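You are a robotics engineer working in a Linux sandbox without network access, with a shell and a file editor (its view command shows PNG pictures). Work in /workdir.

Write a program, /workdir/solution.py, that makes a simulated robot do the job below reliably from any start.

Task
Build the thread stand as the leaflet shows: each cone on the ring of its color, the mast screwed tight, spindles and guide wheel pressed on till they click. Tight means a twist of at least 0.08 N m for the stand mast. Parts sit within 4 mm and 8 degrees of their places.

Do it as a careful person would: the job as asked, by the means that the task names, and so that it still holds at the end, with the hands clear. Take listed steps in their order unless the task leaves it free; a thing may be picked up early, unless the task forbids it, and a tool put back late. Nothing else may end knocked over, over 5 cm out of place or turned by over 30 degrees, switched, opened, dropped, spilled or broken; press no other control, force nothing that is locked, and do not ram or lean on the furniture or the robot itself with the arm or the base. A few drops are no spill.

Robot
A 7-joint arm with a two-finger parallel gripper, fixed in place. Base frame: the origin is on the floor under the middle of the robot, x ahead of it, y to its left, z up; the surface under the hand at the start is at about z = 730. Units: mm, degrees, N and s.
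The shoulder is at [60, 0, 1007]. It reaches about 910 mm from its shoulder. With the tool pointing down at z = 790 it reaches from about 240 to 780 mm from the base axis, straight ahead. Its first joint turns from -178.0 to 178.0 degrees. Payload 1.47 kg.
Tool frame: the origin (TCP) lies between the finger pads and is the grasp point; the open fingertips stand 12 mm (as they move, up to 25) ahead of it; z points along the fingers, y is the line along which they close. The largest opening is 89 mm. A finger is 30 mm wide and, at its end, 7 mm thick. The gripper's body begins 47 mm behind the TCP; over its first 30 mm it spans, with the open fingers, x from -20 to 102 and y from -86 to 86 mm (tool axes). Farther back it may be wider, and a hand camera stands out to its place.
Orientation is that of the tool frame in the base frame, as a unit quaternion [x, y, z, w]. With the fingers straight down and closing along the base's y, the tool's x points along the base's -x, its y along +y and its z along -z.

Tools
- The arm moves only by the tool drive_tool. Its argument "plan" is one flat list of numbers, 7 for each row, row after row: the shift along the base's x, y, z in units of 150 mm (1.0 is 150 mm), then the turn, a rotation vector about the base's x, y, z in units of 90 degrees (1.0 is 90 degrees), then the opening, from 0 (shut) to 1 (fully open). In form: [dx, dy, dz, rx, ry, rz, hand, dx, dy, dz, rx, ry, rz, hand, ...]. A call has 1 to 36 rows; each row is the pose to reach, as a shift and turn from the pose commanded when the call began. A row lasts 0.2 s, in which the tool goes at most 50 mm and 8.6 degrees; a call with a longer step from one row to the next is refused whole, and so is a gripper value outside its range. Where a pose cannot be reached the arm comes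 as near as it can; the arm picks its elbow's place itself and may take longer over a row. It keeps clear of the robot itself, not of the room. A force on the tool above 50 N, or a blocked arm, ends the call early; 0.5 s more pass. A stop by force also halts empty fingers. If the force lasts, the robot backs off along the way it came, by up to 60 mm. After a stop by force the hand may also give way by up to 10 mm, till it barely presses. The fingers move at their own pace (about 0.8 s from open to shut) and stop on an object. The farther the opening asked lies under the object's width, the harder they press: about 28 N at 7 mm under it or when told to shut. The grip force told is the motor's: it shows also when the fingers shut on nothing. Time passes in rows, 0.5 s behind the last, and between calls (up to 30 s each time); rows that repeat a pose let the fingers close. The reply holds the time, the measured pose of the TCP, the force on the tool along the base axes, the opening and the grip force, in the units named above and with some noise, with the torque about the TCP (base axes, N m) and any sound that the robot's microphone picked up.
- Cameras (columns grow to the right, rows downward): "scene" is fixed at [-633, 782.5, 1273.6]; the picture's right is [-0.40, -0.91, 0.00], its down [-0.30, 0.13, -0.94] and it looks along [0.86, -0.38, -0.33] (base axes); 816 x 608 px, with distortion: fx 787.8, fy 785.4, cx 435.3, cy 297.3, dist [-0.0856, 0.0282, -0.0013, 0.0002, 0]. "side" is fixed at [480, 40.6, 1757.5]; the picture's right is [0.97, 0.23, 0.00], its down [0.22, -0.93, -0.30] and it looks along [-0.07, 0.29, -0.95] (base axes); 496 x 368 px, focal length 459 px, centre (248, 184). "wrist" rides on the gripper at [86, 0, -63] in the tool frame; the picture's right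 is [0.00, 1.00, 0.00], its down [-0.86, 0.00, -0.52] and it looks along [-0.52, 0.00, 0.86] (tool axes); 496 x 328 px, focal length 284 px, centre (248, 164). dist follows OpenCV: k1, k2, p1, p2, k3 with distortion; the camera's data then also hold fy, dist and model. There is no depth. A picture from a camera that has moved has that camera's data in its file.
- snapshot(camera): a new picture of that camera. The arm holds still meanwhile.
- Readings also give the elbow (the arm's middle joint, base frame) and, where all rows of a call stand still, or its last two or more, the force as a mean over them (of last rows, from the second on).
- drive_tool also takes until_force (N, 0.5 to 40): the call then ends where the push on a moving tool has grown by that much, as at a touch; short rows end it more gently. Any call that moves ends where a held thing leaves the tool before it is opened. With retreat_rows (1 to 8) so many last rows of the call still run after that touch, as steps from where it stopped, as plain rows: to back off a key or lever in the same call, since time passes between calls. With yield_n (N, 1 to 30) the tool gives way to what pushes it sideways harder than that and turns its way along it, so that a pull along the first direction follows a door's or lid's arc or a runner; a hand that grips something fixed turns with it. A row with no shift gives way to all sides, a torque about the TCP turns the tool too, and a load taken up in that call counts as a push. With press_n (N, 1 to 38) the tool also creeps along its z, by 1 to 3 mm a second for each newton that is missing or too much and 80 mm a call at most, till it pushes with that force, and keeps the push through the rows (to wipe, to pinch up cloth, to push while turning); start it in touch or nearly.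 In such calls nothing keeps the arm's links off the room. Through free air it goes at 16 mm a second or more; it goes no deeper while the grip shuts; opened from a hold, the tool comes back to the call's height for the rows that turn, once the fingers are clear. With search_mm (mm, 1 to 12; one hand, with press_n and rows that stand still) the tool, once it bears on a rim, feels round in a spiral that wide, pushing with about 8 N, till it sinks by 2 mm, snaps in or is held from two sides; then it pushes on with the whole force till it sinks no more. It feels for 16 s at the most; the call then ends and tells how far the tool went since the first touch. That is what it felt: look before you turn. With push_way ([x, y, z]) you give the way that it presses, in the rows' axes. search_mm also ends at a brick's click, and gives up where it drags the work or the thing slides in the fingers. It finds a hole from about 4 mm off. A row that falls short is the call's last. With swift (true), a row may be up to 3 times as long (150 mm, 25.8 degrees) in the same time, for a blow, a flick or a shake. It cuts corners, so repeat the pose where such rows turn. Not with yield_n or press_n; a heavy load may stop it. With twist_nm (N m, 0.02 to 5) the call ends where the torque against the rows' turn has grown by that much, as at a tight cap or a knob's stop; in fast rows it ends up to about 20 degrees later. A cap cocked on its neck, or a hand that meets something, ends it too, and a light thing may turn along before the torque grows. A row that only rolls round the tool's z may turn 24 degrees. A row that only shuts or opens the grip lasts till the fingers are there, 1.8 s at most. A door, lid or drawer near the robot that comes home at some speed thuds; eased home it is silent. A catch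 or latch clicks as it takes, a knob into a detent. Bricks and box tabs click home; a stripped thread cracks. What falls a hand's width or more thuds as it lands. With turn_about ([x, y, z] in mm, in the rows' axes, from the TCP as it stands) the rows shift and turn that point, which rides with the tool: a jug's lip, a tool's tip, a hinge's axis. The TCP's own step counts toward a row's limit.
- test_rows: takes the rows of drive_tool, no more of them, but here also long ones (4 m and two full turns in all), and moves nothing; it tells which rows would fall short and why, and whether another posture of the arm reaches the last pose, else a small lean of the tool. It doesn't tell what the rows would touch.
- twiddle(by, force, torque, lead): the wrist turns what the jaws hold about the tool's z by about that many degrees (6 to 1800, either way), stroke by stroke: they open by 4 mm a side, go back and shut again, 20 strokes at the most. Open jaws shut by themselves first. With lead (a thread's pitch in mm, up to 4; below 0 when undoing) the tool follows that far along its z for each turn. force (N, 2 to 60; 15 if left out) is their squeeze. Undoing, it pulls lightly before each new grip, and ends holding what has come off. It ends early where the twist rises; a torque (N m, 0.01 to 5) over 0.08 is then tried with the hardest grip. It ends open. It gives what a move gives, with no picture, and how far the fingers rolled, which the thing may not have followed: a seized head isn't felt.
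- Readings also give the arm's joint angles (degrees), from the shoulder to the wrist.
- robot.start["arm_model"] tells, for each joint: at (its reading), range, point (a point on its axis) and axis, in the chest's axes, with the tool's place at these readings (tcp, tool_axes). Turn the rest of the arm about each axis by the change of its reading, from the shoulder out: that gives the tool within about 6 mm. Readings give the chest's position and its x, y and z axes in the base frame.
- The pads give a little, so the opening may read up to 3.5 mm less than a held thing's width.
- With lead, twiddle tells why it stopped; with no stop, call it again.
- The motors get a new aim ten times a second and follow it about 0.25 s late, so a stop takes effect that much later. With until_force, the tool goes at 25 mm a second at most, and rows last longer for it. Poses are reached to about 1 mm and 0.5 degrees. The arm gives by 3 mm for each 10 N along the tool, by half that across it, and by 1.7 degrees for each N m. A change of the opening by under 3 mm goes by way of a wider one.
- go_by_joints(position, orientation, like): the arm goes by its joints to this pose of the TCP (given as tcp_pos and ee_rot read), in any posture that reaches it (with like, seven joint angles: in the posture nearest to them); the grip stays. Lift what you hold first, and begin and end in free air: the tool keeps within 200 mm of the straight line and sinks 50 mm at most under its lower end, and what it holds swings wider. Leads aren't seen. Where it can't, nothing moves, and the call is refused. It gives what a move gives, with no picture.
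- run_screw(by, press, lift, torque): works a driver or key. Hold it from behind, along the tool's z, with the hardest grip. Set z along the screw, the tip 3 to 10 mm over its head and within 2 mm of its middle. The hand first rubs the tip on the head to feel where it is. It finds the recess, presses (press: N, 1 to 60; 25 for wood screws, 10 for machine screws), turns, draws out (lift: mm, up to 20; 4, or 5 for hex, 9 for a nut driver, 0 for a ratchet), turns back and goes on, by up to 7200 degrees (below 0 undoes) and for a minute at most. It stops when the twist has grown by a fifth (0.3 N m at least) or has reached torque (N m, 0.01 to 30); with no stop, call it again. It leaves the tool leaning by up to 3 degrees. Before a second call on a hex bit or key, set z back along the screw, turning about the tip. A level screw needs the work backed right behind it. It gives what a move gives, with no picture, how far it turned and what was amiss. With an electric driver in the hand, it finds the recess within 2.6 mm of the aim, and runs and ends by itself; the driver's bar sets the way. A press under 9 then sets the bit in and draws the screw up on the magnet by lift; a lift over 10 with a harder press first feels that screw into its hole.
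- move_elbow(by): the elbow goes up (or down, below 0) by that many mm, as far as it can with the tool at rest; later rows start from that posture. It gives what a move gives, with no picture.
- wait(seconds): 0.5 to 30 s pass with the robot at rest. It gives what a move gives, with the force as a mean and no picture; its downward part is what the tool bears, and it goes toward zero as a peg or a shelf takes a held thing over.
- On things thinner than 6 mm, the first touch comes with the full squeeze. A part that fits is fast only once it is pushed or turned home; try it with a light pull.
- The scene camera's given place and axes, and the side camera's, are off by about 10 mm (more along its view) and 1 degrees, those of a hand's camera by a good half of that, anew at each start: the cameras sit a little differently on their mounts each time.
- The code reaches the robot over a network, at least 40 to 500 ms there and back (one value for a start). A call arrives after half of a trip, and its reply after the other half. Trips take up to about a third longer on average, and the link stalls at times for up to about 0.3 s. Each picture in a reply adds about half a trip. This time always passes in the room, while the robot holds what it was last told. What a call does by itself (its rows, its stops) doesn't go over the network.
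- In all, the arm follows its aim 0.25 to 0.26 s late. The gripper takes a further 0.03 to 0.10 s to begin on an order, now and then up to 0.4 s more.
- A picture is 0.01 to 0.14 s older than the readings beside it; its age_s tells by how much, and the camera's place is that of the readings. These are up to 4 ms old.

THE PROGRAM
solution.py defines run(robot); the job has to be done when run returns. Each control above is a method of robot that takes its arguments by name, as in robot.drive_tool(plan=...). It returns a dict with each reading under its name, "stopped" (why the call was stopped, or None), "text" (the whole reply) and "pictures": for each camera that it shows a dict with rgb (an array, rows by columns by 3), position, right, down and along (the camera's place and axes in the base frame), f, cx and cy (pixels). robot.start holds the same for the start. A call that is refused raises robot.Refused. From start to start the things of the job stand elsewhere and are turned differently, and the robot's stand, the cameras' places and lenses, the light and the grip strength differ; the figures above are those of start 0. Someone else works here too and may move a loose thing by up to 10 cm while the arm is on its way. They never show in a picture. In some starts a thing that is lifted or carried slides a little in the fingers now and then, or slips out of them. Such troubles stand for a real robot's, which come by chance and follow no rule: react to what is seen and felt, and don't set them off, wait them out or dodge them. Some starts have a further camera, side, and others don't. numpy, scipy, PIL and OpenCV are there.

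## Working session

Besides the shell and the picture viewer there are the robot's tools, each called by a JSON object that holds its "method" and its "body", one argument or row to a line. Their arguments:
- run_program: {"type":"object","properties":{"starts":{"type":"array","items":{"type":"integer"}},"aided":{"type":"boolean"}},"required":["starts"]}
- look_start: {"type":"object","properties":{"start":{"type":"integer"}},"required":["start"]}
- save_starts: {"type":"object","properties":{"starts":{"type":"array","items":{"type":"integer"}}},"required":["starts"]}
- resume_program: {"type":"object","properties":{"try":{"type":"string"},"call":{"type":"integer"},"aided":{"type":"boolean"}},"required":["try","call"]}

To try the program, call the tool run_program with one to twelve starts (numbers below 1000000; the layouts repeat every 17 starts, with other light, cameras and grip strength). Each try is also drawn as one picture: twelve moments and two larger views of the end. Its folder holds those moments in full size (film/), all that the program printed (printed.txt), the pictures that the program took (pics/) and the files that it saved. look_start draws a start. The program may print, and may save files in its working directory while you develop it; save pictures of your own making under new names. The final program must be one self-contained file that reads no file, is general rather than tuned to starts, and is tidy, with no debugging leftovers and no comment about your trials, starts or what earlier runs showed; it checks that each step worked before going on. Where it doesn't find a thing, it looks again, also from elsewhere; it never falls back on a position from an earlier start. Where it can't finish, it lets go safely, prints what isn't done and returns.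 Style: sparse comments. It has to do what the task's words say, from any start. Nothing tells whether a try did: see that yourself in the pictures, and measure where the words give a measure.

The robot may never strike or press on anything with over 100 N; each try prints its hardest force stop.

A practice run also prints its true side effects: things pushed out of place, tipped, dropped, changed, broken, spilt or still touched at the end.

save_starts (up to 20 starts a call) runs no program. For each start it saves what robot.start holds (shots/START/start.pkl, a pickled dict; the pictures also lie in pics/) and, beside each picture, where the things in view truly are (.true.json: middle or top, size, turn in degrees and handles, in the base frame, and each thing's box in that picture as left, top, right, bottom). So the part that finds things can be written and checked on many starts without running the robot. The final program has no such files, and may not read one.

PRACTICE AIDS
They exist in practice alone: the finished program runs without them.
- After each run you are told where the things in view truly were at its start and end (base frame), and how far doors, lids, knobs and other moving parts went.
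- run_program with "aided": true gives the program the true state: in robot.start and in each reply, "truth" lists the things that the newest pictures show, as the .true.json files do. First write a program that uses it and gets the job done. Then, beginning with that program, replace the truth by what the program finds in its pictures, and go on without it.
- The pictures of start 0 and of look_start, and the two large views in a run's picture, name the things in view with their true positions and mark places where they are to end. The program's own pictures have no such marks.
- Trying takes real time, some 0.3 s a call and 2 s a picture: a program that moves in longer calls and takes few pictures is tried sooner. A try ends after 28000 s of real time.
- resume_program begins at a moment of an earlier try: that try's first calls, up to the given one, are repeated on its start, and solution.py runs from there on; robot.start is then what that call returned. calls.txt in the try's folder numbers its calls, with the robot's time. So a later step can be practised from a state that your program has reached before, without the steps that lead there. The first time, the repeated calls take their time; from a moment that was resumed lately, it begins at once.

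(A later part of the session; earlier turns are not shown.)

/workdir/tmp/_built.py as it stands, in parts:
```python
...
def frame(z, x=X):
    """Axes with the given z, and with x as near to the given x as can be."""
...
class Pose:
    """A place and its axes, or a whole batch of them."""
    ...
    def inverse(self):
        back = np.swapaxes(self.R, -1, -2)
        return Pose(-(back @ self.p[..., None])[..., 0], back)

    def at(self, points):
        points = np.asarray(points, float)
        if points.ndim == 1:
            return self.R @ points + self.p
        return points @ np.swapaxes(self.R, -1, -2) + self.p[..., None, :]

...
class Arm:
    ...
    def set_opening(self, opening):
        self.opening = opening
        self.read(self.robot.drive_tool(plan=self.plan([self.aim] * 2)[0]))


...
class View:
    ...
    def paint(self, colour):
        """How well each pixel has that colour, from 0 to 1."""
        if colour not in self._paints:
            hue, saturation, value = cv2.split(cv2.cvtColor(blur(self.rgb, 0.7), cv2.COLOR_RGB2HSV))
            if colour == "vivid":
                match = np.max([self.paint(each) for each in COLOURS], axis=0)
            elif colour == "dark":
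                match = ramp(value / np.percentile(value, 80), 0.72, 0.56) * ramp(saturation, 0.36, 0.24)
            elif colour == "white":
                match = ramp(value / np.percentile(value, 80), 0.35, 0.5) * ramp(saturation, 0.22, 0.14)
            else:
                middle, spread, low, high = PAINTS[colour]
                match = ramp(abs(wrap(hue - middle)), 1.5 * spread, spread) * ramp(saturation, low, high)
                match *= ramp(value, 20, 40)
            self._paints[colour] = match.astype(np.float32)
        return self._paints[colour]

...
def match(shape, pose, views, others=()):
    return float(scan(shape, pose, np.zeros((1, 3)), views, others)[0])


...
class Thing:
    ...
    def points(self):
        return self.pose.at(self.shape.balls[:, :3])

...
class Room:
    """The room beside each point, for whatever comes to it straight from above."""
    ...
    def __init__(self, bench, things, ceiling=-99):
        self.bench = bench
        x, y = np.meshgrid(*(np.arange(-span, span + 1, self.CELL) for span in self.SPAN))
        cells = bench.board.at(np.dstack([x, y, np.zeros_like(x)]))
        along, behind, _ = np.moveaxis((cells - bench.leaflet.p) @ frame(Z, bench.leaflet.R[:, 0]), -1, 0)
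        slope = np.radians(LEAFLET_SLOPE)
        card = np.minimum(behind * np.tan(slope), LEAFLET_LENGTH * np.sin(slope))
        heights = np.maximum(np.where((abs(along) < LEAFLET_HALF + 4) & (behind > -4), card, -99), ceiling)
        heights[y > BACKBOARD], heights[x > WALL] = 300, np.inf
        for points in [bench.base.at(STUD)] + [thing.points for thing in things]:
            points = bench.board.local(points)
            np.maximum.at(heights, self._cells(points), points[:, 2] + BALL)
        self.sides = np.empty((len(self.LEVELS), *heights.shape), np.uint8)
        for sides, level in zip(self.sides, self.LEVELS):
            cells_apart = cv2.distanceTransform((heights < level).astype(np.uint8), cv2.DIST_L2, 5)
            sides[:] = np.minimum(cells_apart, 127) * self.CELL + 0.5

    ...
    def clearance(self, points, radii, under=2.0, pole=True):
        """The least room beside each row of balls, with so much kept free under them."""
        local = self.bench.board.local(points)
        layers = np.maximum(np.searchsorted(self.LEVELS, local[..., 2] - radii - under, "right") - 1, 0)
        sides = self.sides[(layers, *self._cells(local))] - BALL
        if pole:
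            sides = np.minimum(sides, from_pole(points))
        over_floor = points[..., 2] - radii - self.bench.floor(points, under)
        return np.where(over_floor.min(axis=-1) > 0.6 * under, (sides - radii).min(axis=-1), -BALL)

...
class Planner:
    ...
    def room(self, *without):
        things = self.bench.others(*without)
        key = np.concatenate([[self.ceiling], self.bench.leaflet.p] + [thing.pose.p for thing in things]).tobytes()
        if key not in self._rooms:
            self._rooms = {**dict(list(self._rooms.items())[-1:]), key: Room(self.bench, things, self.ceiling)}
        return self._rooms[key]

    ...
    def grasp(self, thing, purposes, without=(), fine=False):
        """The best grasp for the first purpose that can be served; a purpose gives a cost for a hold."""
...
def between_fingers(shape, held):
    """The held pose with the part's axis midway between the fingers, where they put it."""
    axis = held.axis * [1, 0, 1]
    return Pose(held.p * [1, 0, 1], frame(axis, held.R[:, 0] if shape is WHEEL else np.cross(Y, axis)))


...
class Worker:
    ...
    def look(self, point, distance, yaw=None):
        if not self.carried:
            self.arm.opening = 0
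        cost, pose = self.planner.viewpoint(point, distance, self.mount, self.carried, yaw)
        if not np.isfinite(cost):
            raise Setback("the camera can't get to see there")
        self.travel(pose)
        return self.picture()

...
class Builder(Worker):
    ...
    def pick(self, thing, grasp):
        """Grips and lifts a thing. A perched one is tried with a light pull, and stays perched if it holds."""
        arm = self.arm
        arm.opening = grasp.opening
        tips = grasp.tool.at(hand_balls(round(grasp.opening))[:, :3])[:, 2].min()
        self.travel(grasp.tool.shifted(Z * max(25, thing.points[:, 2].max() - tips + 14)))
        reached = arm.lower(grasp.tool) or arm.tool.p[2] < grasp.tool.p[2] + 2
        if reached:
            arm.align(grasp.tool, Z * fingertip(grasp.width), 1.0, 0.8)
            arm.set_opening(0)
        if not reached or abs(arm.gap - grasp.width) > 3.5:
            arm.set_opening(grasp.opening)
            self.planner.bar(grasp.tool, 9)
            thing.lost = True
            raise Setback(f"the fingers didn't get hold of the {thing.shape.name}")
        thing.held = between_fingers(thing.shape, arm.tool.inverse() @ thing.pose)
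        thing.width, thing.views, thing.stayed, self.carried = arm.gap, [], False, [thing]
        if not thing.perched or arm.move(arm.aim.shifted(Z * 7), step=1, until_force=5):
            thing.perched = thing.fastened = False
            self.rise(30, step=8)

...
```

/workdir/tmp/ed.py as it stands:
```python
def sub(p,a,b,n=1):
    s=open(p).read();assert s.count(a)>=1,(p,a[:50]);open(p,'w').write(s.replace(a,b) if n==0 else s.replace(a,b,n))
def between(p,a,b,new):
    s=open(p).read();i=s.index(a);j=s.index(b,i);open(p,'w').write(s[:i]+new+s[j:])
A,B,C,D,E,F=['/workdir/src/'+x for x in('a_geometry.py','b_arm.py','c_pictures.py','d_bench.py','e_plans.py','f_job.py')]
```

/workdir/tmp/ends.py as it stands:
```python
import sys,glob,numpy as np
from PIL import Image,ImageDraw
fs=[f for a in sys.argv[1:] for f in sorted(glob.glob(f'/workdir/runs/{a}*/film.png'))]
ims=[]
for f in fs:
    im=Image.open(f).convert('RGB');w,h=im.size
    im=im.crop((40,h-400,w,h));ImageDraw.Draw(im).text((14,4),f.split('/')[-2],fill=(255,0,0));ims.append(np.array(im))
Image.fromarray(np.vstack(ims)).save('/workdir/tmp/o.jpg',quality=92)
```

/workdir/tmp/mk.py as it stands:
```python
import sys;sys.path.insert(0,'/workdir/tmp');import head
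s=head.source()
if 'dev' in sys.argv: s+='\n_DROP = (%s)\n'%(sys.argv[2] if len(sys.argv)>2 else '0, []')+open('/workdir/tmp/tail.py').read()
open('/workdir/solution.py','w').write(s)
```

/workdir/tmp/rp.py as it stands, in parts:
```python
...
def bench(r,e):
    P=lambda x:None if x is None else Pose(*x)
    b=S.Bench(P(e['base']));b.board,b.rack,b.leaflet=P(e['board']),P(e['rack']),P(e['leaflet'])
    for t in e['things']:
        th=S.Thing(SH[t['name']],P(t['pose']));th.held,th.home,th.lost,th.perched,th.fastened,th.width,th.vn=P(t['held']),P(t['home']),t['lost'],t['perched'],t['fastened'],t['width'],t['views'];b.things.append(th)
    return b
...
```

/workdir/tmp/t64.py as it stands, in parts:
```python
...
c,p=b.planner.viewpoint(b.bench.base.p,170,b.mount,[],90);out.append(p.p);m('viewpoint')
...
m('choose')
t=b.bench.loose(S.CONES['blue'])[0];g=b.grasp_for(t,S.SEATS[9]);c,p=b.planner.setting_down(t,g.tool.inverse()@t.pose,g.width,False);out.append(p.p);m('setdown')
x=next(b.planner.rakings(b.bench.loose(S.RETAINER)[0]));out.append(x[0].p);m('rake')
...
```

```bash
cd /workdir/tmp && export OMP_NUM_THREADS=1 OPENBLAS_NUM_THREADS=1 && sed -i "s/g.width,False)/g.width,True)/" t64.py && python3 t64.py | tail -4 && mkdir -p bak && cp ../src/*.py bak/ && cat > e55.py <<'EOF'
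from ed import *
sub(F,'''            arm.set_opening(0)
        if not reached''','''            arm.set_opening(max(grasp.width - 8, 0))
        if not reached''')
sub(F,'''        thing.held = between_fingers(thing.shape, arm.tool.inverse() @ thing.pose)
''','''        arm.opening = 0
        thing.held = between_fingers(thing.shape, arm.tool.inverse() @ thing.pose)
''')
sub(C,'''            self._paints[colour] = match.astype(np.float32)''','''            self._paints = {colour: match.astype(np.float32)}''')
sub(E,'''        x, y = np.meshgrid(*(np.arange(-span, span + 1, self.CELL) for span in self.SPAN))
        cells = bench.board.at(np.dstack([x, y, np.zeros_like(x)]))
        along, behind, _ = np.moveaxis((cells - bench.leaflet.p) @ frame(Z, bench.leaflet.R[:, 0]), -1, 0)
''','''        x, y = np.meshgrid(*(np.arange(-span, span + 1, self.CELL) for span in self.SPAN), copy=False)
        board = Pose(bench.leaflet.p, frame(Z, bench.leaflet.R[:, 0])).inverse() @ bench.board
        along, behind = (board.R[i, 0] * x + board.R[i, 1] * y + board.p[i] for i in range(2))
''')
sub(E,'''        local = self.bench.board.local(points)
        layers''','''        if points.ndim == 3 and len(points) > 24:
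            return np.concatenate([self.clearance(half, radii, under, pole) for half in np.array_split(points, 2)])
        local = self.bench.board.local(points)
        layers''')
sub(E,'''            self._rooms = {**dict(list(self._rooms.items())[-1:]), key: Room(self.bench, things, self.ceiling)}
''','''            self._rooms = dict(list(self._rooms.items())[-1:])
            self._rooms[key] = Room(self.bench, things, self.ceiling)
''')
EOF
python3 e55.py && python3 t64.py; grep -n "clearance(" ../src/*.py | cut -c1-170
```

```text
setdown 341 MB 33.3 s
rake 341 MB 33.8 s
fallen 361 MB 39.7 s
44fcf12760e2ed1193d1ef5733fe601a
import 91 MB 0.5 s
views 129 MB 0.7 s
fixtures 167 MB 3.1 s
True
identify 214 MB 26.5 s
calibrate 214 MB 26.9 s
viewpoint 233 MB 27.3 s
choose 261 MB 29.9 s
setdown 261 MB 30.3 s
rake 261 MB 30.7 s
fallen 307 MB 36.1 s
44fcf12760e2ed1193d1ef5733fe601a
../src/e_plans.py:47:    def clearance(self, points, radii, under=2.0, pole=True):
../src/e_plans.py:50:            return np.concatenate([self.clearance(half, radii, under, pole) for half in np.array_split(points, 2)])
../src/e_plans.py:62:        clear = self.clearance(tools.at(balls[:, :3]), balls[:, 3], under)
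../src/e_plans.py:65:    def arm_clearance(self, joint_points):
../src/e_plans.py:67:        return self.clearance(forearm(joint_points), FOREARM_RADIUS, under=10, pole=False)
../src/e_plans.py:138:            reached &= (room.arm_clearance(points) > 10) & (beside_pole > 0)
../src/e_plans.py:141:                reached &= reached_above & (room.arm_clearance(points) > 10)
../src/e_plans.py:158:        clear = room.clearance(tools.at(balls[:, :3]), balls[:, 3], under=20)
../src/e_plans.py:222:        free = room.clearance(spots[:, None] + Z * 5, 0.0)
../src/e_plans.py:245:        costs[room.clearance(poses.shifted(Z * 2).at(shape.balls[::3, :3]), BALL) < 8] = np.inf
../src/e_plans.py:260:        free = self.room(thing).clearance(paths, BALL, under=0)
../src/e_plans.py:298:            reached &= room.arm_clearance(points) > 5
../src/e_plans.py:309:            clear = min(room.clearance(tools.at(balls[:, :3]), balls[:, 3], under=12).min(),
../src/e_plans.py:310:                        room.arm_clearance(points).min())
```

```bash
cd /workdir/tmp && cat > e56.py <<'EOF'
from ed import *
sub(F,'''            arm.set_opening(max(grasp.width - 8, 0))
''','''            # If a wide part is gone, fingers that shut all the way swing forward into the table.
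            arm.set_opening(grasp.width - 8 if grasp.width > 30 else 0)
''')
EOF
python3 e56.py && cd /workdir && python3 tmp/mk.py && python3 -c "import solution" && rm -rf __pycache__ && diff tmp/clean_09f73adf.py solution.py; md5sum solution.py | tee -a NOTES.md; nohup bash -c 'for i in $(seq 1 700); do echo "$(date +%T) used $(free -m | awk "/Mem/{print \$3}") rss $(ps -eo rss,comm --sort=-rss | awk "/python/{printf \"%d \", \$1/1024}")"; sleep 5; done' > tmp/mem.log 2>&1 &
sleep 1
```

```text
615c615
<             self._paints[colour] = match.astype(np.float32)
---
>             self._paints = {colour: match.astype(np.float32)}
1080,1082c1080,1082
<         x, y = np.meshgrid(*(np.arange(-span, span + 1, self.CELL) for span in self.SPAN))
<         cells = bench.board.at(np.dstack([x, y, np.zeros_like(x)]))
<         along, behind, _ = np.moveaxis((cells - bench.leaflet.p) @ frame(Z, bench.leaflet.R[:, 0]), -1, 0)
---
>         x, y = np.meshgrid(*(np.arange(-span, span + 1, self.CELL) for span in self.SPAN), copy=False)
>         board = Pose(bench.leaflet.p, frame(Z, bench.leaflet.R[:, 0])).inverse() @ bench.board
>         along, behind = (board.R[i, 0] * x + board.R[i, 1] * y + board.p[i] for i in range(2))
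1100a1101,1102
>         if points.ndim == 3 and len(points) > 24:
>             return np.concatenate([self.clearance(half, radii, under, pole) for half in np.array_split(points, 2)])
1169c1171,1172
<             self._rooms = {**dict(list(self._rooms.items())[-1:]), key: Room(self.bench, things, self.ceiling)}
---
>             self._rooms = dict(list(self._rooms.items())[-1:])
>             self._rooms[key] = Room(self.bench, things, self.ceiling)
1796c1799,1800
<             arm.set_opening(0)
---
>             # If a wide part is gone, fingers that shut all the way swing forward into the table.
>             arm.set_opening(grasp.width - 8 if grasp.width > 30 else 0)
1801a1806
>         arm.opening = 0
081dfc775e2b8b6bc7978675f445e393  solution.py
```

{"method": "run_program", "body": {
  "starts": [3004,3005,3006,3007,3008,3009,3010,3011,3012,3013,3014,3015]
}}

```text
start 3004: the program ran to its end; ended at 895 s after 447 calls; force stops 0; side effects: none; picture: runs/042_start3004/film.png
truly, at the start (base frame, mm): felt pad middle [202.0, 576.0, 746.0], turned -45.0 degrees; cone holder middle [389.0, 534.0, 761.0], turned -133.0 degrees; gold thread cone middle [286.0, 236.0, 772.0], turned -89.0 degrees; cone retainer middle [464.0, 97.0, 744.0], turned -26.0 degrees; felt pad middle [402.0, 725.0, 735.0], turned 43.0 degrees; cone holder middle [392.0, 663.0, 743.0], turned -32.0 degrees; green thread cone middle [265.0, 640.0, 783.0], turned -45.0 degrees; cone retainer middle [417.0, 117.0, 737.0], turned 117.0 degrees; felt pad middle [358.0, 156.0, 735.0], turned 137.0 degrees; cone holder middle [263.0, 503.0, 761.0], turned -62.0 degrees; blue thread cone middle [78.0, 456.0, 772.0], turned 110.0 degrees; cone retainer middle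 [737.0, 257.0, 748.0], turned 13.0 degrees; cone spindle middle [536.0, 253.0, 810.0], turned -45.0 degrees; cone spindle middle [502.0, 219.0, 810.0], turned -45.0 degrees; cone spindle middle [468.0, 185.0, 810.0], turned -45.0 degrees; stand mast middle [598.0, 315.0, 836.0], turned -45.0 degrees
truly, at the end (base frame, mm): felt pad middle [483.0, 412.0, 766.0], turned -102.0 degrees; cone holder middle [457.0, 315.0, 791.0], turned -116.0 degrees; gold thread cone middle [387.0, 387.0, 813.0], turned -48.0 degrees; cone retainer middle [386.0, 386.0, 863.0], turned 159.0 degrees; felt pad middle [385.0, 386.0, 766.0], turned -35.0 degrees; cone holder middle [386.0, 386.0, 791.0], turned -166.0 degrees; green thread cone middle [457.0, 316.0, 813.0], turned -34.0 degrees; cone retainer middle [457.0, 315.0, 863.0], turned 102.0 degrees; felt pad middle [457.0, 315.0, 766.0], turned 125.0 degrees; cone holder middle [483.0, 412.0, 791.0], turned -57.0 degrees; blue thread cone middle [483.0, 412.0, 813.0], turned 40.0 degrees; cone retainer middle [483.0, 412.0, 863.0], turned -18.0 degrees; cone spindle middle [457.0, 315.0, 815.0], turned -69.0 degrees; cone spindle middle [386.0, 386.0, 815.0], turned -60.0 degrees; cone spindle middle [483.0, 412.0, 815.0], turned 1.0 degrees; stand mast middle [442.0, 371.0, 861.0], turned -9.0 degrees
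Trying again: the cone holder has shifted in the fingers.

start 3005: the program ran to its end; ended at 691 s after 381 calls; force stops 0; side effects: none; picture: runs/042_start3005/film.png
truly, at the start (base frame, mm): felt pad middle [252.0, 274.0, 735.0], turned -106.0 degrees; cone holder middle [118.0, 397.0, 750.0], turned 4.0 degrees; gold thread cone middle [365.0, 557.0, 783.0], turned -119.0 degrees; cone retainer middle [296.0, 218.0, 737.0], turned -11.0 degrees; felt pad middle [195.0, 446.0, 746.0], turned 118.0 degrees; cone holder middle [353.0, 255.0, 761.0], turned -57.0 degrees; green thread cone middle [265.0, 640.0, 783.0], turned -45.0 degrees; cone retainer middle [460.0, 82.0, 737.0], turned -126.0 degrees; felt pad middle [320.0, 457.0, 746.0], turned -45.0 degrees; cone holder middle [409.0, 213.0, 761.0], turned 24.0 degrees; blue thread cone middle [29.0, 435.0, 753.0], turned -43.0 degrees; cone retainer middle [523.0, 18.0, 737.0], turned 170.0 degrees; cone spindle middle [536.0, 253.0, 810.0], turned -45.0 degrees; cone spindle middle [502.0, 219.0, 810.0], turned -45.0 degrees; cone spindle middle [468.0, 185.0, 810.0], turned -45.0 degrees; stand mast middle [598.0, 315.0, 836.0], turned -45.0 degrees
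truly, at the end (base frame, mm): felt pad middle [386.0, 386.0, 766.0], turned -106.0 degrees; cone holder middle [483.0, 412.0, 791.0], turned -53.0 degrees; gold thread cone middle [386.0, 386.0, 813.0], turned -149.0 degrees; cone retainer middle [483.0, 412.0, 863.0], turned 36.0 degrees; felt pad middle [458.0, 315.0, 766.0], turned 68.0 degrees; cone holder middle [456.0, 315.0, 791.0], turned -54.0 degrees; green thread cone middle [456.0, 315.0, 813.0], turned -127.0 degrees; cone retainer middle [386.0, 386.0, 863.0], turned -112.0 degrees; felt pad middle [483.0, 412.0, 766.0], turned -104.0 degrees; cone holder middle [386.0, 387.0, 791.0], turned 97.0 degrees; blue thread cone middle [484.0, 411.0, 813.0], turned 7.0 degrees; cone retainer middle [457.0, 316.0, 863.0], turned -174.0 degrees; cone spindle middle [483.0, 412.0, 815.0], turned -6.0 degrees; cone spindle middle [386.0, 386.0, 815.0], turned -75.0 degrees; cone spindle middle [457.0, 315.0, 815.0], turned -1.0 degrees; stand mast middle [442.0, 371.0, 861.0], turned -4.0 degrees
Trying again: the guide wheel slipped out of the fingers.

start 3006: the program ran to its end; ended at 788 s after 391 calls; force stops 0; side effects: none; picture: runs/042_start3006/film.png
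truly, at the start (base frame, mm): felt pad middle [96.0, 682.0, 746.0], turned -45.0 degrees; cone holder middle [137.0, 552.0, 761.0], turned 47.0 degrees; gold thread cone middle [229.0, 811.0, 777.0], turned 28.0 degrees; cone retainer middle [339.0, 224.0, 744.0], turned 76.0 degrees; felt pad middle [155.0, 623.0, 746.0], turned -45.0 degrees; cone holder middle [81.0, 507.0, 761.0], turned -50.0 degrees; green thread cone middle [159.0, 746.0, 783.0], turned -45.0 degrees; cone retainer middle [218.0, 331.0, 737.0], turned 99.0 degrees; felt pad middle [146.0, 410.0, 743.0], turned 124.0 degrees; cone holder middle [279.0, 254.0, 750.0], turned -176.0 degrees; blue thread cone middle [220.0, 685.0, 783.0], turned -45.0 degrees; cone retainer middle [522.0, 141.0, 743.0], turned 78.0 degrees; cone spindle middle [430.0, 359.0, 810.0], turned -45.0 degrees; cone spindle middle [396.0, 325.0, 810.0], turned -45.0 degrees; cone spindle middle [362.0, 291.0, 810.0], turned -45.0 degrees; stand mast middle [492.0, 421.0, 836.0], turned -45.0 degrees
truly, at the end (base frame, mm): felt pad middle [377.0, 519.0, 766.0], turned -75.0 degrees; cone holder middle [377.0, 519.0, 791.0], turned 8.0 degrees; gold thread cone middle [280.0, 492.0, 813.0], turned 17.0 degrees; cone retainer middle [280.0, 492.0, 863.0], turned -140.0 degrees; felt pad middle [351.0, 422.0, 766.0], turned -106.0 degrees; cone holder middle [352.0, 421.0, 791.0], turned -84.0 degrees; green thread cone middle [351.0, 421.0, 813.0], turned -30.0 degrees; cone retainer middle [377.0, 519.0, 863.0], turned 83.0 degrees; felt pad middle [280.0, 493.0, 766.0], turned 68.0 degrees; cone holder middle [281.0, 492.0, 791.0], turned -79.0 degrees; blue thread cone middle [378.0, 519.0, 813.0], turned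 -12.0 degrees; cone retainer middle [351.0, 421.0, 863.0], turned 156.0 degrees; cone spindle middle [351.0, 421.0, 815.0], turned -45.0 degrees; cone spindle middle [280.0, 492.0, 815.0], turned 7.0 degrees; cone spindle middle [377.0, 518.0, 815.0], turned -64.0 degrees; stand mast middle [336.0, 477.0, 861.0], turned -33.0 degrees
Trying again: the fingers didn't get hold of the felt pad.

start 3007: the program ran to its end; ended at 751 s after 358 calls; force stops 0; side effects: none; picture: runs/042_start3007/film.png
truly, at the start (base frame, mm): felt pad middle [117.0, 574.0, 746.0], turned 81.0 degrees; cone holder middle [206.0, 414.0, 750.0], turned -107.0 degrees; gold thread cone middle [318.0, 651.0, 783.0], turned 95.0 degrees; cone retainer middle [653.0, 179.0, 737.0], turned 96.0 degrees; felt pad middle [226.0, 623.0, 746.0], turned -45.0 degrees; cone holder middle [256.0, 438.0, 761.0], turned 112.0 degrees; green thread cone middle [230.0, 746.0, 783.0], turned -45.0 degrees; cone retainer middle [679.0, 398.0, 744.0], turned 176.0 degrees; felt pad middle [148.0, 485.0, 744.0], turned 28.0 degrees; cone holder middle [298.0, 301.0, 750.0], turned -180.0 degrees; blue thread cone middle [317.0, 796.0, 777.0], turned 107.0 degrees; cone retainer middle [602.0, 152.0, 744.0], turned 39.0 degrees; cone spindle middle [501.0, 359.0, 810.0], turned -45.0 degrees; cone spindle middle [467.0, 325.0, 810.0], turned -45.0 degrees; cone spindle middle [433.0, 291.0, 810.0], turned -45.0 degrees; stand mast middle [562.0, 421.0, 836.0], turned -45.0 degrees
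truly, at the end (base frame, mm): felt pad middle [422.0, 421.0, 766.0], turned 37.0 degrees; cone holder middle [351.0, 492.0, 791.0], turned -110.0 degrees; gold thread cone middle [352.0, 491.0, 813.0], turned 35.0 degrees; cone retainer middle [448.0, 518.0, 863.0], turned 141.0 degrees; felt pad middle [448.0, 518.0, 766.0], turned -75.0 degrees; cone holder middle [422.0, 422.0, 791.0], turned 98.0 degrees; green thread cone middle [421.0, 422.0, 813.0], turned -127.0 degrees; cone retainer middle [351.0, 492.0, 863.0], turned -176.0 degrees; felt pad middle [351.0, 493.0, 766.0], turned -17.0 degrees; cone holder middle [448.0, 518.0, 791.0], turned -165.0 degrees; blue thread cone middle [448.0, 519.0, 813.0], turned 15.0 degrees; cone retainer middle [422.0, 421.0, 863.0], turned 112.0 degrees; cone spindle middle [448.0, 518.0, 815.0], turned -13.0 degrees; cone spindle middle [422.0, 421.0, 815.0], turned -37.0 degrees; cone spindle middle [351.0, 492.0, 815.0], turned -37.0 degrees; stand mast middle [407.0, 477.0, 861.0], turned -23.0 degrees

start 3008: the program ran to its end; ended at 762 s after 416 calls; force stops 0; side effects: none; picture: runs/042_start3008/film.png
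truly, at the start (base frame, mm): felt pad middle [343.0, 250.0, 743.0], turned 138.0 degrees; cone holder middle [502.0, 177.0, 761.0], turned -42.0 degrees; gold thread cone middle [689.0, 260.0, 772.0], turned 85.0 degrees; cone retainer middle [372.0, -301.0, 748.0], turned 155.0 degrees; felt pad middle [513.0, 268.0, 746.0], turned -119.0 degrees; cone holder middle [388.0, -51.0, 761.0], turned 124.0 degrees; green thread cone middle [606.0, 220.0, 783.0], turned -77.0 degrees; cone retainer middle [429.0, -443.0, 737.0], turned 145.0 degrees; felt pad middle [324.0, 118.0, 735.0], turned -145.0 degrees; cone holder middle [323.0, 29.0, 750.0], turned 57.0 degrees; blue thread cone middle [504.0, 104.0, 783.0], turned -10.0 degrees; cone retainer middle [601.0, -277.0, 748.0], turned -33.0 degrees; cone spindle middle [508.0, -200.0, 810.0], turned -90.0 degrees; cone spindle middle [460.0, -200.0, 810.0], turned -90.0 degrees; cone spindle middle [412.0, -200.0, 810.0], turned -90.0 degrees; stand mast middle [595.0, -200.0, 836.0], turned -90.0 degrees
truly, at the end (base frame, mm): felt pad middle [497.0, 1.0, 766.0], turned 21.0 degrees; cone holder middle [496.0, 0.0, 791.0], turned -97.0 degrees; gold thread cone middle [496.0, 0.0, 813.0], turned 59.0 degrees; cone retainer middle [584.0, -50.0, 863.0], turned -159.0 degrees; felt pad middle [582.0, -50.0, 766.0], turned -164.0 degrees; cone holder middle [583.0, -50.0, 791.0], turned 140.0 degrees; green thread cone middle [496.0, -100.0, 813.0], turned -85.0 degrees; cone retainer middle [496.0, -100.0, 863.0], turned 144.0 degrees; felt pad middle [497.0, -100.0, 766.0], turned -158.0 degrees; cone holder middle [496.0, -100.0, 791.0], turned 8.0 degrees; blue thread cone middle [584.0, -49.0, 813.0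], turned -35.0 degrees; cone retainer middle [497.0, 0.0, 863.0], turned 56.0 degrees; cone spindle middle [583.0, -50.0, 815.0], turned -60.0 degrees; cone spindle middle [496.0, -100.0, 815.0], turned -84.0 degrees; cone spindle middle [496.0, 0.0, 815.0], turned -90.0 degrees; stand mast middle [525.0, -50.0, 861.0], turned -93.0 degrees

start 3009: the program ran to its end; ended at 744 s after 385 calls; force stops 0; side effects: none; picture: runs/042_start3009/film.png
truly, at the start (base frame, mm): felt pad middle [314.0, 284.0, 735.0], turned 117.0 degrees; cone holder middle [279.0, 369.0, 761.0], turned -6.0 degrees; gold thread cone middle [165.0, 427.0, 772.0], turned -89.0 degrees; cone retainer middle [426.0, 179.0, 737.0], turned -23.0 degrees; felt pad middle [332.0, 517.0, 746.0], turned -45.0 degrees; cone holder middle [209.0, 528.0, 761.0], turned 125.0 degrees; green thread cone middle [368.0, 639.0, 783.0], turned -98.0 degrees; cone retainer middle [809.0, 239.0, 748.0], turned -158.0 degrees; felt pad middle [391.0, 457.0, 746.0], turned -45.0 degrees; cone holder middle [342.0, 384.0, 761.0], turned 52.0 degrees; blue thread cone middle [465.0, 559.0, 783.0], turned 155.0 degrees; cone retainer middle [578.0, 156.0, 748.0], turned -42.0 degrees; cone spindle middle [607.0, 253.0, 810.0], turned -45.0 degrees; cone spindle middle [573.0, 219.0, 810.0], turned -45.0 degrees; cone spindle middle [539.0, 185.0, 810.0], turned -45.0 degrees; stand mast middle [668.0, 315.0, 836.0], turned -45.0 degrees
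truly, at the end (base frame, mm): felt pad middle [554.0, 412.0, 766.0], turned 25.0 degrees; cone holder middle [457.0, 387.0, 791.0], turned 8.0 degrees; gold thread cone middle [457.0, 388.0, 813.0], turned -137.0 degrees; cone retainer middle [554.0, 413.0, 863.0], turned -23.0 degrees; felt pad middle [528.0, 315.0, 766.0], turned -90.0 degrees; cone holder middle [554.0, 413.0, 791.0], turned 114.0 degrees; green thread cone middle [528.0, 317.0, 813.0], turned -100.0 degrees; cone retainer middle [456.0, 387.0, 863.0], turned 113.0 degrees; felt pad middle [457.0, 386.0, 766.0], turned -30.0 degrees; cone holder middle [528.0, 315.0, 791.0], turned 8.0 degrees; blue thread cone middle [554.0, 411.0, 813.0], turned 132.0 degrees; cone retainer middle [527.0, 316.0, 863.0], turned 19.0 degrees; cone spindle middle [554.0, 412.0, 815.0], turned -64.0 degrees; cone spindle middle [457.0, 386.0, 815.0], turned -7.0 degrees; cone spindle middle [528.0, 315.0, 815.0], turned -49.0 degrees; stand mast middle [513.0, 371.0, 861.0], turned -59.0 degrees

start 3010: the program ran to its end; ended at 736 s after 437 calls; force stops 0; side effects: none; picture: runs/042_start3010/film.png
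truly, at the start (base frame, mm): felt pad middle [434.0, 266.0, 746.0], turned -3.0 degrees; cone holder middle [318.0, -11.0, 750.0], turned -85.0 degrees; gold thread cone middle [584.0, 172.0, 783.0], turned -52.0 degrees; cone retainer middle [463.0, -299.0, 748.0], turned -155.0 degrees; felt pad middle [338.0, 207.0, 742.0], turned -69.0 degrees; cone holder middle [470.0, 192.0, 761.0], turned 135.0 degrees; green thread cone middle [642.0, 270.0, 783.0], turned 146.0 degrees; cone retainer middle [318.0, -71.0, 737.0], turned 180.0 degrees; felt pad middle [500.0, 97.0, 746.0], turned -90.0 degrees; cone holder middle [389.0, -9.0, 761.0], turned -155.0 degrees; blue thread cone middle [384.0, 114.0, 783.0], turned 57.0 degrees; cone retainer middle [547.0, -197.0, 748.0], turned -180.0 degrees; cone spindle middle [508.0, -200.0, 810.0], turned -90.0 degrees; cone spindle middle [460.0, -200.0, 810.0], turned -90.0 degrees; cone spindle middle [412.0, -200.0, 810.0], turned -90.0 degrees; stand mast middle [595.0, -200.0, 836.0], turned -90.0 degrees
truly, at the end (base frame, mm): felt pad middle [496.0, -100.0, 766.0], turned -64.0 degrees; cone holder middle [496.0, 0.0, 791.0], turned -82.0 degrees; gold thread cone middle [496.0, 1.0, 813.0], turned -55.0 degrees; cone retainer middle [496.0, -100.0, 863.0], turned -111.0 degrees; felt pad middle [496.0, 0.0, 766.0], turned -142.0 degrees; cone holder middle [583.0, -50.0, 791.0], turned 119.0 degrees; green thread cone middle [496.0, -99.0, 813.0], turned 165.0 degrees; cone retainer middle [583.0, -49.0, 863.0], turned 179.0 degrees; felt pad middle [583.0, -51.0, 766.0], turned -97.0 degrees; cone holder middle [496.0, -100.0, 791.0], turned -176.0 degrees; blue thread cone middle [583.0, -49.0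, 813.0], turned 21.0 degrees; cone retainer middle [496.0, 0.0, 863.0], turned -137.0 degrees; cone spindle middle [583.0, -50.0, 815.0], turned -100.0 degrees; cone spindle middle [496.0, -100.0, 815.0], turned -84.0 degrees; cone spindle middle [496.0, 0.0, 815.0], turned -42.0 degrees; stand mast middle [525.0, -50.0, 861.0], turned -55.0 degrees
Trying again: the green cone slipped out of the fingers.

start 3011: the program ran to its end; ended at 802 s after 393 calls; force stops 0; side effects: none; picture: runs/042_start3011/film.png
truly, at the start (base frame, mm): felt pad middle [386.0, 771.0, 742.0], turned 110.0 degrees; cone holder middle [390.0, 548.0, 761.0], turned -154.0 degrees; gold thread cone middle [458.0, 589.0, 783.0], turned -45.0 degrees; cone retainer middle [544.0, 175.0, 748.0], turned -87.0 degrees; felt pad middle [212.0, 577.0, 746.0], turned -76.0 degrees; cone holder middle [357.0, 387.0, 761.0], turned -103.0 degrees; green thread cone middle [306.0, 541.0, 783.0], turned 128.0 degrees; cone retainer middle [494.0, 209.0, 744.0], turned 27.0 degrees; felt pad middle [248.0, 443.0, 742.0], turned 158.0 degrees; cone holder middle [440.0, 237.0, 750.0], turned 95.0 degrees; blue thread cone middle [397.0, 650.0, 783.0], turned -45.0 degrees; cone retainer middle [619.0, 195.0, 748.0], turned 90.0 degrees; cone spindle middle [607.0, 324.0, 810.0], turned -45.0 degrees; cone spindle middle [573.0, 290.0, 810.0], turned -45.0 degrees; cone spindle middle [539.0, 256.0, 810.0], turned -45.0 degrees; stand mast middle [668.0, 385.0, 836.0], turned -45.0 degrees
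truly, at the end (base frame, mm): felt pad middle [528.0, 385.0, 766.0], turned -158.0 degrees; cone holder middle [527.0, 386.0, 791.0], turned -173.0 degrees; gold thread cone middle [457.0, 458.0, 813.0], turned -21.0 degrees; cone retainer middle [528.0, 385.0, 863.0], turned -86.0 degrees; felt pad middle [554.0, 483.0, 766.0], turned -138.0 degrees; cone holder middle [554.0, 482.0, 791.0], turned -131.0 degrees; green thread cone middle [528.0, 385.0, 813.0], turned 73.0 degrees; cone retainer middle [457.0, 457.0, 863.0], turned -179.0 degrees; felt pad middle [457.0, 458.0, 766.0], turned 127.0 degrees; cone holder middle [457.0, 457.0, 791.0], turned 98.0 degrees; blue thread cone middle [555.0, 483.0, 813.0], turned -52.0 degrees; cone retainer middle [554.0, 483.0, 863.0], turned 108.0 degrees; cone spindle middle [528.0, 386.0, 815.0], turned -34.0 degrees; cone spindle middle [457.0, 457.0, 815.0], turned -31.0 degrees; cone spindle middle [554.0, 483.0, 815.0], turned -77.0 degrees; stand mast middle [513.0, 442.0, 861.0], turned -47.0 degrees
Trying again: the blue cone isn't where it was.

start 3012: the program ran to its end; ended at 949 s after 501 calls; force stops 0; side effects: none; picture: runs/042_start3012/film.png
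truly, at the start (base frame, mm): felt pad middle [306.0, 319.0, 742.0], turned 4.0 degrees; cone holder middle [219.0, 608.0, 761.0], turned 9.0 degrees; gold thread cone middle [165.0, 556.0, 783.0], turned 133.0 degrees; cone retainer middle [620.0, 299.0, 748.0], turned 137.0 degrees; felt pad middle [296.0, 552.0, 746.0], turned -45.0 degrees; cone holder middle [176.0, 480.0, 761.0], turned -119.0 degrees; green thread cone middle [269.0, 666.0, 783.0], turned 129.0 degrees; cone retainer middle [378.0, 266.0, 748.0], turned -67.0 degrees; felt pad middle [356.0, 493.0, 746.0], turned -45.0 degrees; cone holder middle [273.0, 479.0, 761.0], turned 92.0 degrees; blue thread cone middle [441.0, 743.0, 753.0], turned -61.0 degrees; cone retainer middle [680.0, 367.0, 748.0], turned 133.0 degrees; cone spindle middle [571.0, 288.0, 810.0], turned -45.0 degrees; cone spindle middle [537.0, 254.0, 810.0], turned -45.0 degrees; cone spindle middle [504.0, 221.0, 810.0], turned -45.0 degrees; stand mast middle [633.0, 350.0, 836.0], turned -45.0 degrees
truly, at the end (base frame, mm): felt pad middle [422.0, 421.0, 766.0], turned -52.0 degrees; cone holder middle [422.0, 421.0, 791.0], turned 40.0 degrees; gold thread cone middle [422.0, 421.0, 813.0], turned 94.0 degrees; cone retainer middle [493.0, 350.0, 863.0], turned 167.0 degrees; felt pad middle [493.0, 350.0, 766.0], turned -90.0 degrees; cone holder middle [493.0, 351.0, 791.0], turned -168.0 degrees; green thread cone middle [494.0, 351.0, 813.0], turned 68.0 degrees; cone retainer middle [519.0, 447.0, 863.0], turned -8.0 degrees; felt pad middle [519.0, 448.0, 766.0], turned -61.0 degrees; cone holder middle [519.0, 448.0, 791.0], turned 32.0 degrees; blue thread cone middle [519.0, 446.0, 813.0], turned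 -54.0 degrees; cone retainer middle [422.0, 421.0, 863.0], turned 179.0 degrees; cone spindle middle [492.0, 350.0, 815.0], turned -34.0 degrees; cone spindle middle [421.0, 422.0, 815.0], turned -30.0 degrees; cone spindle middle [519.0, 447.0, 815.0], turned -52.0 degrees; stand mast middle [477.0, 407.0, 861.0], turned -19.0 degrees
Trying again: the fingers didn't get hold of the cone holder.

start 3013: the program ran to its end; ended at 816 s after 381 calls; force stops 0; side effects: none; picture: runs/042_start3013/film.png
truly, at the start (base frame, mm): felt pad middle [488.0, 228.0, 746.0], turned 171.0 degrees; cone holder middle [697.0, 307.0, 743.0], turned -121.0 degrees; gold thread cone middle [358.0, -16.0, 783.0], turned 133.0 degrees; cone retainer middle [381.0, -259.0, 748.0], turned -161.0 degrees; felt pad middle [318.0, 216.0, 735.0], turned -92.0 degrees; cone holder middle [406.0, 322.0, 761.0], turned 150.0 degrees; green thread cone middle [523.0, 384.0, 783.0], turned -89.0 degrees; cone retainer middle [363.0, -214.0, 748.0], turned -91.0 degrees; felt pad middle [327.0, 352.0, 735.0], turned 70.0 degrees; cone holder middle [479.0, 303.0, 761.0], turned -68.0 degrees; blue thread cone middle [638.0, 374.0, 783.0], turned -138.0 degrees; cone retainer middle [535.0, -331.0, 737.0], turned -74.0 degrees; cone spindle middle [508.0, -100.0, 810.0], turned -90.0 degrees; cone spindle middle [460.0, -100.0, 810.0], turned -90.0 degrees; cone spindle middle [412.0, -100.0, 810.0], turned -90.0 degrees; stand mast middle [595.0, -100.0, 836.0], turned -90.0 degrees
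truly, at the end (base frame, mm): felt pad middle [495.0, 100.0, 766.0], turned 157.0 degrees; cone holder middle [496.0, 101.0, 791.0], turned -88.0 degrees; gold thread cone middle [496.0, 101.0, 813.0], turned 167.0 degrees; cone retainer middle [496.0, 0.0, 863.0], turned -132.0 degrees; felt pad middle [583.0, 50.0, 766.0], turned -107.0 degrees; cone holder middle [583.0, 51.0, 791.0], turned 136.0 degrees; green thread cone middle [496.0, 1.0, 813.0], turned -97.0 degrees; cone retainer middle [496.0, 101.0, 863.0], turned -46.0 degrees; felt pad middle [496.0, 0.0, 766.0], turned 54.0 degrees; cone holder middle [496.0, 0.0, 791.0], turned -83.0 degrees; blue thread cone middle [582.0, 51.0, 813.0], turned -102.0 degrees; cone retainer middle [583.0, 50.0, 863.0], turned -42.0 degrees; cone spindle middle [583.0, 50.0, 815.0], turned -96.0 degrees; cone spindle middle [496.0, 100.0, 815.0], turned -30.0 degrees; cone spindle middle [496.0, 0.0, 815.0], turned -90.0 degrees; stand mast middle [525.0, 50.0, 861.0], turned -54.0 degrees

start 3014: the program ran to its end; ended at 892 s after 435 calls; force stops 0; side effects: none; picture: runs/042_start3014/film.png
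truly, at the start (base frame, mm): felt pad middle [670.0, 359.0, 742.0], turned 94.0 degrees; cone holder middle [484.0, 202.0, 761.0], turned -34.0 degrees; gold thread cone middle [574.0, 259.0, 783.0], turned -1.0 degrees; cone retainer middle [318.0, -150.0, 737.0], turned -159.0 degrees; felt pad middle [353.0, 374.0, 746.0], turned 168.0 degrees; cone holder middle [393.0, 301.0, 761.0], turned -157.0 degrees; green thread cone middle [539.0, 335.0, 783.0], turned 82.0 degrees; cone retainer middle [663.0, -196.0, 744.0], turned -134.0 degrees; felt pad middle [343.0, 217.0, 743.0], turned 35.0 degrees; cone holder middle [317.0, -42.0, 743.0], turned -93.0 degrees; blue thread cone middle [286.0, 127.0, 753.0], turned 106.0 degrees; cone retainer middle [533.0, -160.0, 748.0], turned 135.0 degrees; cone spindle middle [508.0, -100.0, 810.0], turned -90.0 degrees; cone spindle middle [460.0, -100.0, 810.0], turned -90.0 degrees; cone spindle middle [412.0, -100.0, 810.0], turned -90.0 degrees; stand mast middle [595.0, -100.0, 836.0], turned -90.0 degrees
truly, at the end (base frame, mm): felt pad middle [583.0, 50.0, 766.0], turned 34.0 degrees; cone holder middle [496.0, 0.0, 791.0], turned -87.0 degrees; gold thread cone middle [496.0, 100.0, 813.0], turned -60.0 degrees; cone retainer middle [496.0, 100.0, 863.0], turned -66.0 degrees; felt pad middle [496.0, 101.0, 766.0], turned 96.0 degrees; cone holder middle [583.0, 50.0, 791.0], turned 155.0 degrees; green thread cone middle [496.0, 0.0, 813.0], turned 69.0 degrees; cone retainer middle [496.0, 0.0, 863.0], turned -95.0 degrees; felt pad middle [496.0, 0.0, 766.0], turned -9.0 degrees; cone holder middle [496.0, 101.0, 791.0], turned 67.0 degrees; blue thread cone middle [582.0, 48.0, 813.0], turned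 67.0 degrees; cone retainer middle [583.0, 50.0, 863.0], turned 180.0 degrees; cone spindle middle [496.0, 100.0, 815.0], turned -75.0 degrees; cone spindle middle [496.0, 0.0, 815.0], turned -76.0 degrees; cone spindle middle [583.0, 50.0, 815.0], turned -15.0 degrees; stand mast middle [525.0, 50.0, 861.0], turned -64.0 degrees

start 3015: the program ran to its end; ended at 804 s after 412 calls; force stops 0; side effects: none; picture: runs/042_start3015/film.png
truly, at the start (base frame, mm): felt pad middle [281.0, 640.0, 746.0], turned -154.0 degrees; cone holder middle [224.0, 806.0, 750.0], turned -38.0 degrees; gold thread cone middle [186.0, 344.0, 777.0], turned -142.0 degrees; cone retainer middle [378.0, 233.0, 748.0], turned -125.0 degrees; felt pad middle [118.0, 619.0, 746.0], turned -35.0 degrees; cone holder middle [217.0, 586.0, 761.0], turned -111.0 degrees; green thread cone middle [209.0, 728.0, 783.0], turned 115.0 degrees; cone retainer middle [412.0, 171.0, 748.0], turned 133.0 degrees; felt pad middle [120.0, 465.0, 746.0], turned -45.0 degrees; cone holder middle [132.0, 753.0, 761.0], turned 103.0 degrees; blue thread cone middle [-25.0, 488.0, 753.0], turned -45.0 degrees; cone retainer middle [333.0, 190.0, 737.0], turned 161.0 degrees; cone spindle middle [430.0, 359.0, 810.0], turned -45.0 degrees; cone spindle middle [396.0, 325.0, 810.0], turned -45.0 degrees; cone spindle middle [362.0, 291.0, 810.0], turned -45.0 degrees; stand mast middle [492.0, 421.0, 836.0], turned -45.0 degrees
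truly, at the end (base frame, mm): felt pad middle [280.0, 492.0, 766.0], turned 159.0 degrees; cone holder middle [281.0, 493.0, 791.0], turned -98.0 degrees; gold thread cone middle [282.0, 493.0, 813.0], turned -173.0 degrees; cone retainer middle [351.0, 421.0, 863.0], turned -112.0 degrees; felt pad middle [351.0, 422.0, 766.0], turned -66.0 degrees; cone holder middle [377.0, 518.0, 791.0], turned -117.0 degrees; green thread cone middle [351.0, 420.0, 813.0], turned 23.0 degrees; cone retainer middle [377.0, 518.0, 863.0], turned 177.0 degrees; felt pad middle [377.0, 519.0, 766.0], turned -60.0 degrees; cone holder middle [351.0, 421.0, 791.0], turned 7.0 degrees; blue thread cone middle [377.0, 518.0, 813.0], turned 22.0 degrees; cone retainer middle [280.0, 492.0, 863.0], turned -139.0 degrees; cone spindle middle [377.0, 518.0, 815.0], turned 4.0 degrees; cone spindle middle [280.0, 492.0, 815.0], turned 30.0 degrees; cone spindle middle [351.0, 421.0, 815.0], turned -78.0 degrees; stand mast middle [336.0, 477.0, 861.0], turned -27.0 degrees
```

```bash
cd /workdir && md5sum solution.py && export OMP_NUM_THREADS=1 OPENBLAS_NUM_THREADS=1 && timeout 500 python3 tmp/wheel.py 042_ ; pkill -f "seq 1 700"; ls
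```

```text
081dfc775e2b8b6bc7978675f445e393  solution.py
042_start3004 miss 0.10 score 0.46 middle [442.6 370.8 955.4] tilt 0.2 spoke off ring -0.9
042_start3005 miss 0.13 score 0.50 middle [441.2 371.6 955.9] tilt 1.1 spoke off ring 1.5
042_start3006 miss 0.10 score 0.55 middle [336.3 476.3 955.4] tilt 0.1 spoke off ring -0.2
042_start3007 miss 0.10 score 0.55 middle [405.7 478.  955. ] tilt 0.3 spoke off ring -0.3
042_start3008 miss 0.08 score 0.53 middle [524.9 -49.  955.4] tilt 0.4 spoke off ring -0.3
042_start3009 miss 0.16 score 0.58 middle [513.5 372.  955.8] tilt 0.4 spoke off ring -1.2
042_start3010 miss 0.11 score 0.49 middle [524.5 -51.  955.2] tilt 0.3 spoke off ring 1.5
042_start3011 miss 0.12 score 0.45 middle [514.1 441.4 955.6] tilt 0.7 spoke off ring 0.1
042_start3012 miss 0.07 score 0.40 middle [476.4 406.6 955.3] tilt 0.3 spoke off ring 0.5
042_start3013 miss 0.09 score 0.50 middle [525.2  50.4 955.3] tilt 0.3 spoke off ring 0.5
042_start3014 miss 0.15 score 0.49 middle [524.3  50.2 955.8] tilt 0.6 spoke off ring -0.9
042_start3015 miss 0.10 score 0.49 middle [336.5 477.9 955.3] tilt 0.7 spoke off ring 1.3
pics
runs
shots
solution.py
src
start0
tmp
trace.txt
```

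```bash
cd /workdir && export OMP_NUM_THREADS=1 OPENBLAS_NUM_THREADS=1 && python3 tmp/ends.py 042_start3005 042_start3012; ls runs | tail -15; for s in 3004 3005 3006 3010 3011 3012; do echo "== $s"; cat runs/042_start$s/printed.txt | tail -30; done
```

```text
040_start2053
040_start2054
041_start2041
042_start3004
042_start3005
042_start3006
042_start3007
042_start3008
042_start3009
042_start3010
042_start3011
042_start3012
042_start3013
042_start3014
042_start3015
== 3004
Trying again: the cone holder has shifted in the fingers.
== 3005
Trying again: the guide wheel slipped out of the fingers.
== 3006
Trying again: the fingers didn't get hold of the felt pad.
== 3010
Trying again: the green cone slipped out of the fingers.
== 3011
Trying again: the blue cone isn't where it was.
== 3012
Trying again: the fingers didn't get hold of the cone holder.
```

```bash
cd /workdir && wc -l solution.py && grep -nE "open\(|pickle|truth|imwrite|\.save|start[0-9]|trial|DEBUG|TODO" solution.py | head; ls runs/042_start3005; cat tmp/wheel.py | head -50
```

```text
1979 solution.py
826:def ranked(shape, trials, views, others):
829:    for pose, shifts in trials:
869:        trials = [(guess.turned(Z * yaw, guess.p), shifts @ self.board.R.T) for yaw in yaws]
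870:        return fit(drawing, ranked(drawing, trials, views, ())[0], views, slack=(9, 9, 0.01, 0.01, 0.01, 3))
986:        trials = [(resting(shape, leaning(lean, yaw), place, floor), shifts) for lean, yaw in postures
988:        poses = ranked(shape, trials, views, others)
1424:    hand, trials, shifts = view.hand, [], grid(shape.size // 3 * 3 + 12, 3)[:, [0, 2, 1]]
1429:        trials += [(hand @ pose, fitting @ hand.R.T)] * bool(len(fitting))
1431:            for pose in ranked(shape, trials, [view], ())[:3]]
1659:        trials, pitch_free = [], pitch_shows(shape, thing.held)
calls.txt
film
film.png
pics
printed.txt
solution.py
# wheel.py RUNPREFIX... : wheel's pose in a clean run, from its last wrist picture
import sys,json,glob;sys.path.insert(0,'/workdir/tmp');import head
exec(head.source())
from PIL import Image
M=Pose([86,0,-63],Rotation.from_matrix(np.transpose([[0,1,0],[-.857,0,-.515],[-.515,0,.857]])).as_matrix())
def load(f,white=1.0,gap=0,mount=M):
    d=json.load(open(f[:-4]+'.json'));d['rgb']=np.array(Image.open(f).convert('RGB'))
    hand=camera_pose(d)@M.inverse()
    return View(d,hand@mount,white,hand,gap)
for run in [r for a in sys.argv[1:] for r in sorted(glob.glob(f'/workdir/runs/{a}*'))]:
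    fs=sorted(glob.glob(run+'/pics/*_wrist.png'),key=lambda f:int(f.split('/')[-1].split('_')[0]))
    v=load(fs[2]);s,base=find_rings(v,761,np.array([450,250]),450)
    w=np.median(sample(v.rgb,v.project(base.at(circle(0,70,3,60)[0]))[None])[0],axis=0);w/=w.mean()
    views=[load(f,w) for f in fs[1:16]]
    mount,base,miss=calibrate(views,M,base,[])
    mount,base,miss=calibrate(views,mount,base,[])
    last=load(fs[-1],w,35,mount)
    tr=[(base@Pose(Z*181.7,turn(Z*a)),np.vstack([grid(3,1.5)+Z*z for z in (-4,0,4,8)])) for a in range(0,60,4)]
    p=fit(WHEEL,ranked(WHEEL,tr,[last],())[0],[last])
    rel=base.inverse()@p
    print(run.split('/')[-1],'miss %.2f score %.2f'%(miss,match(WHEEL,p,[last])),'middle',p.at(WHEEL.middle).round(1),'tilt %.1f'%p.tilt,'spoke off ring %.1f'%wrap(bearing(rel.R[:,0]),60))
```

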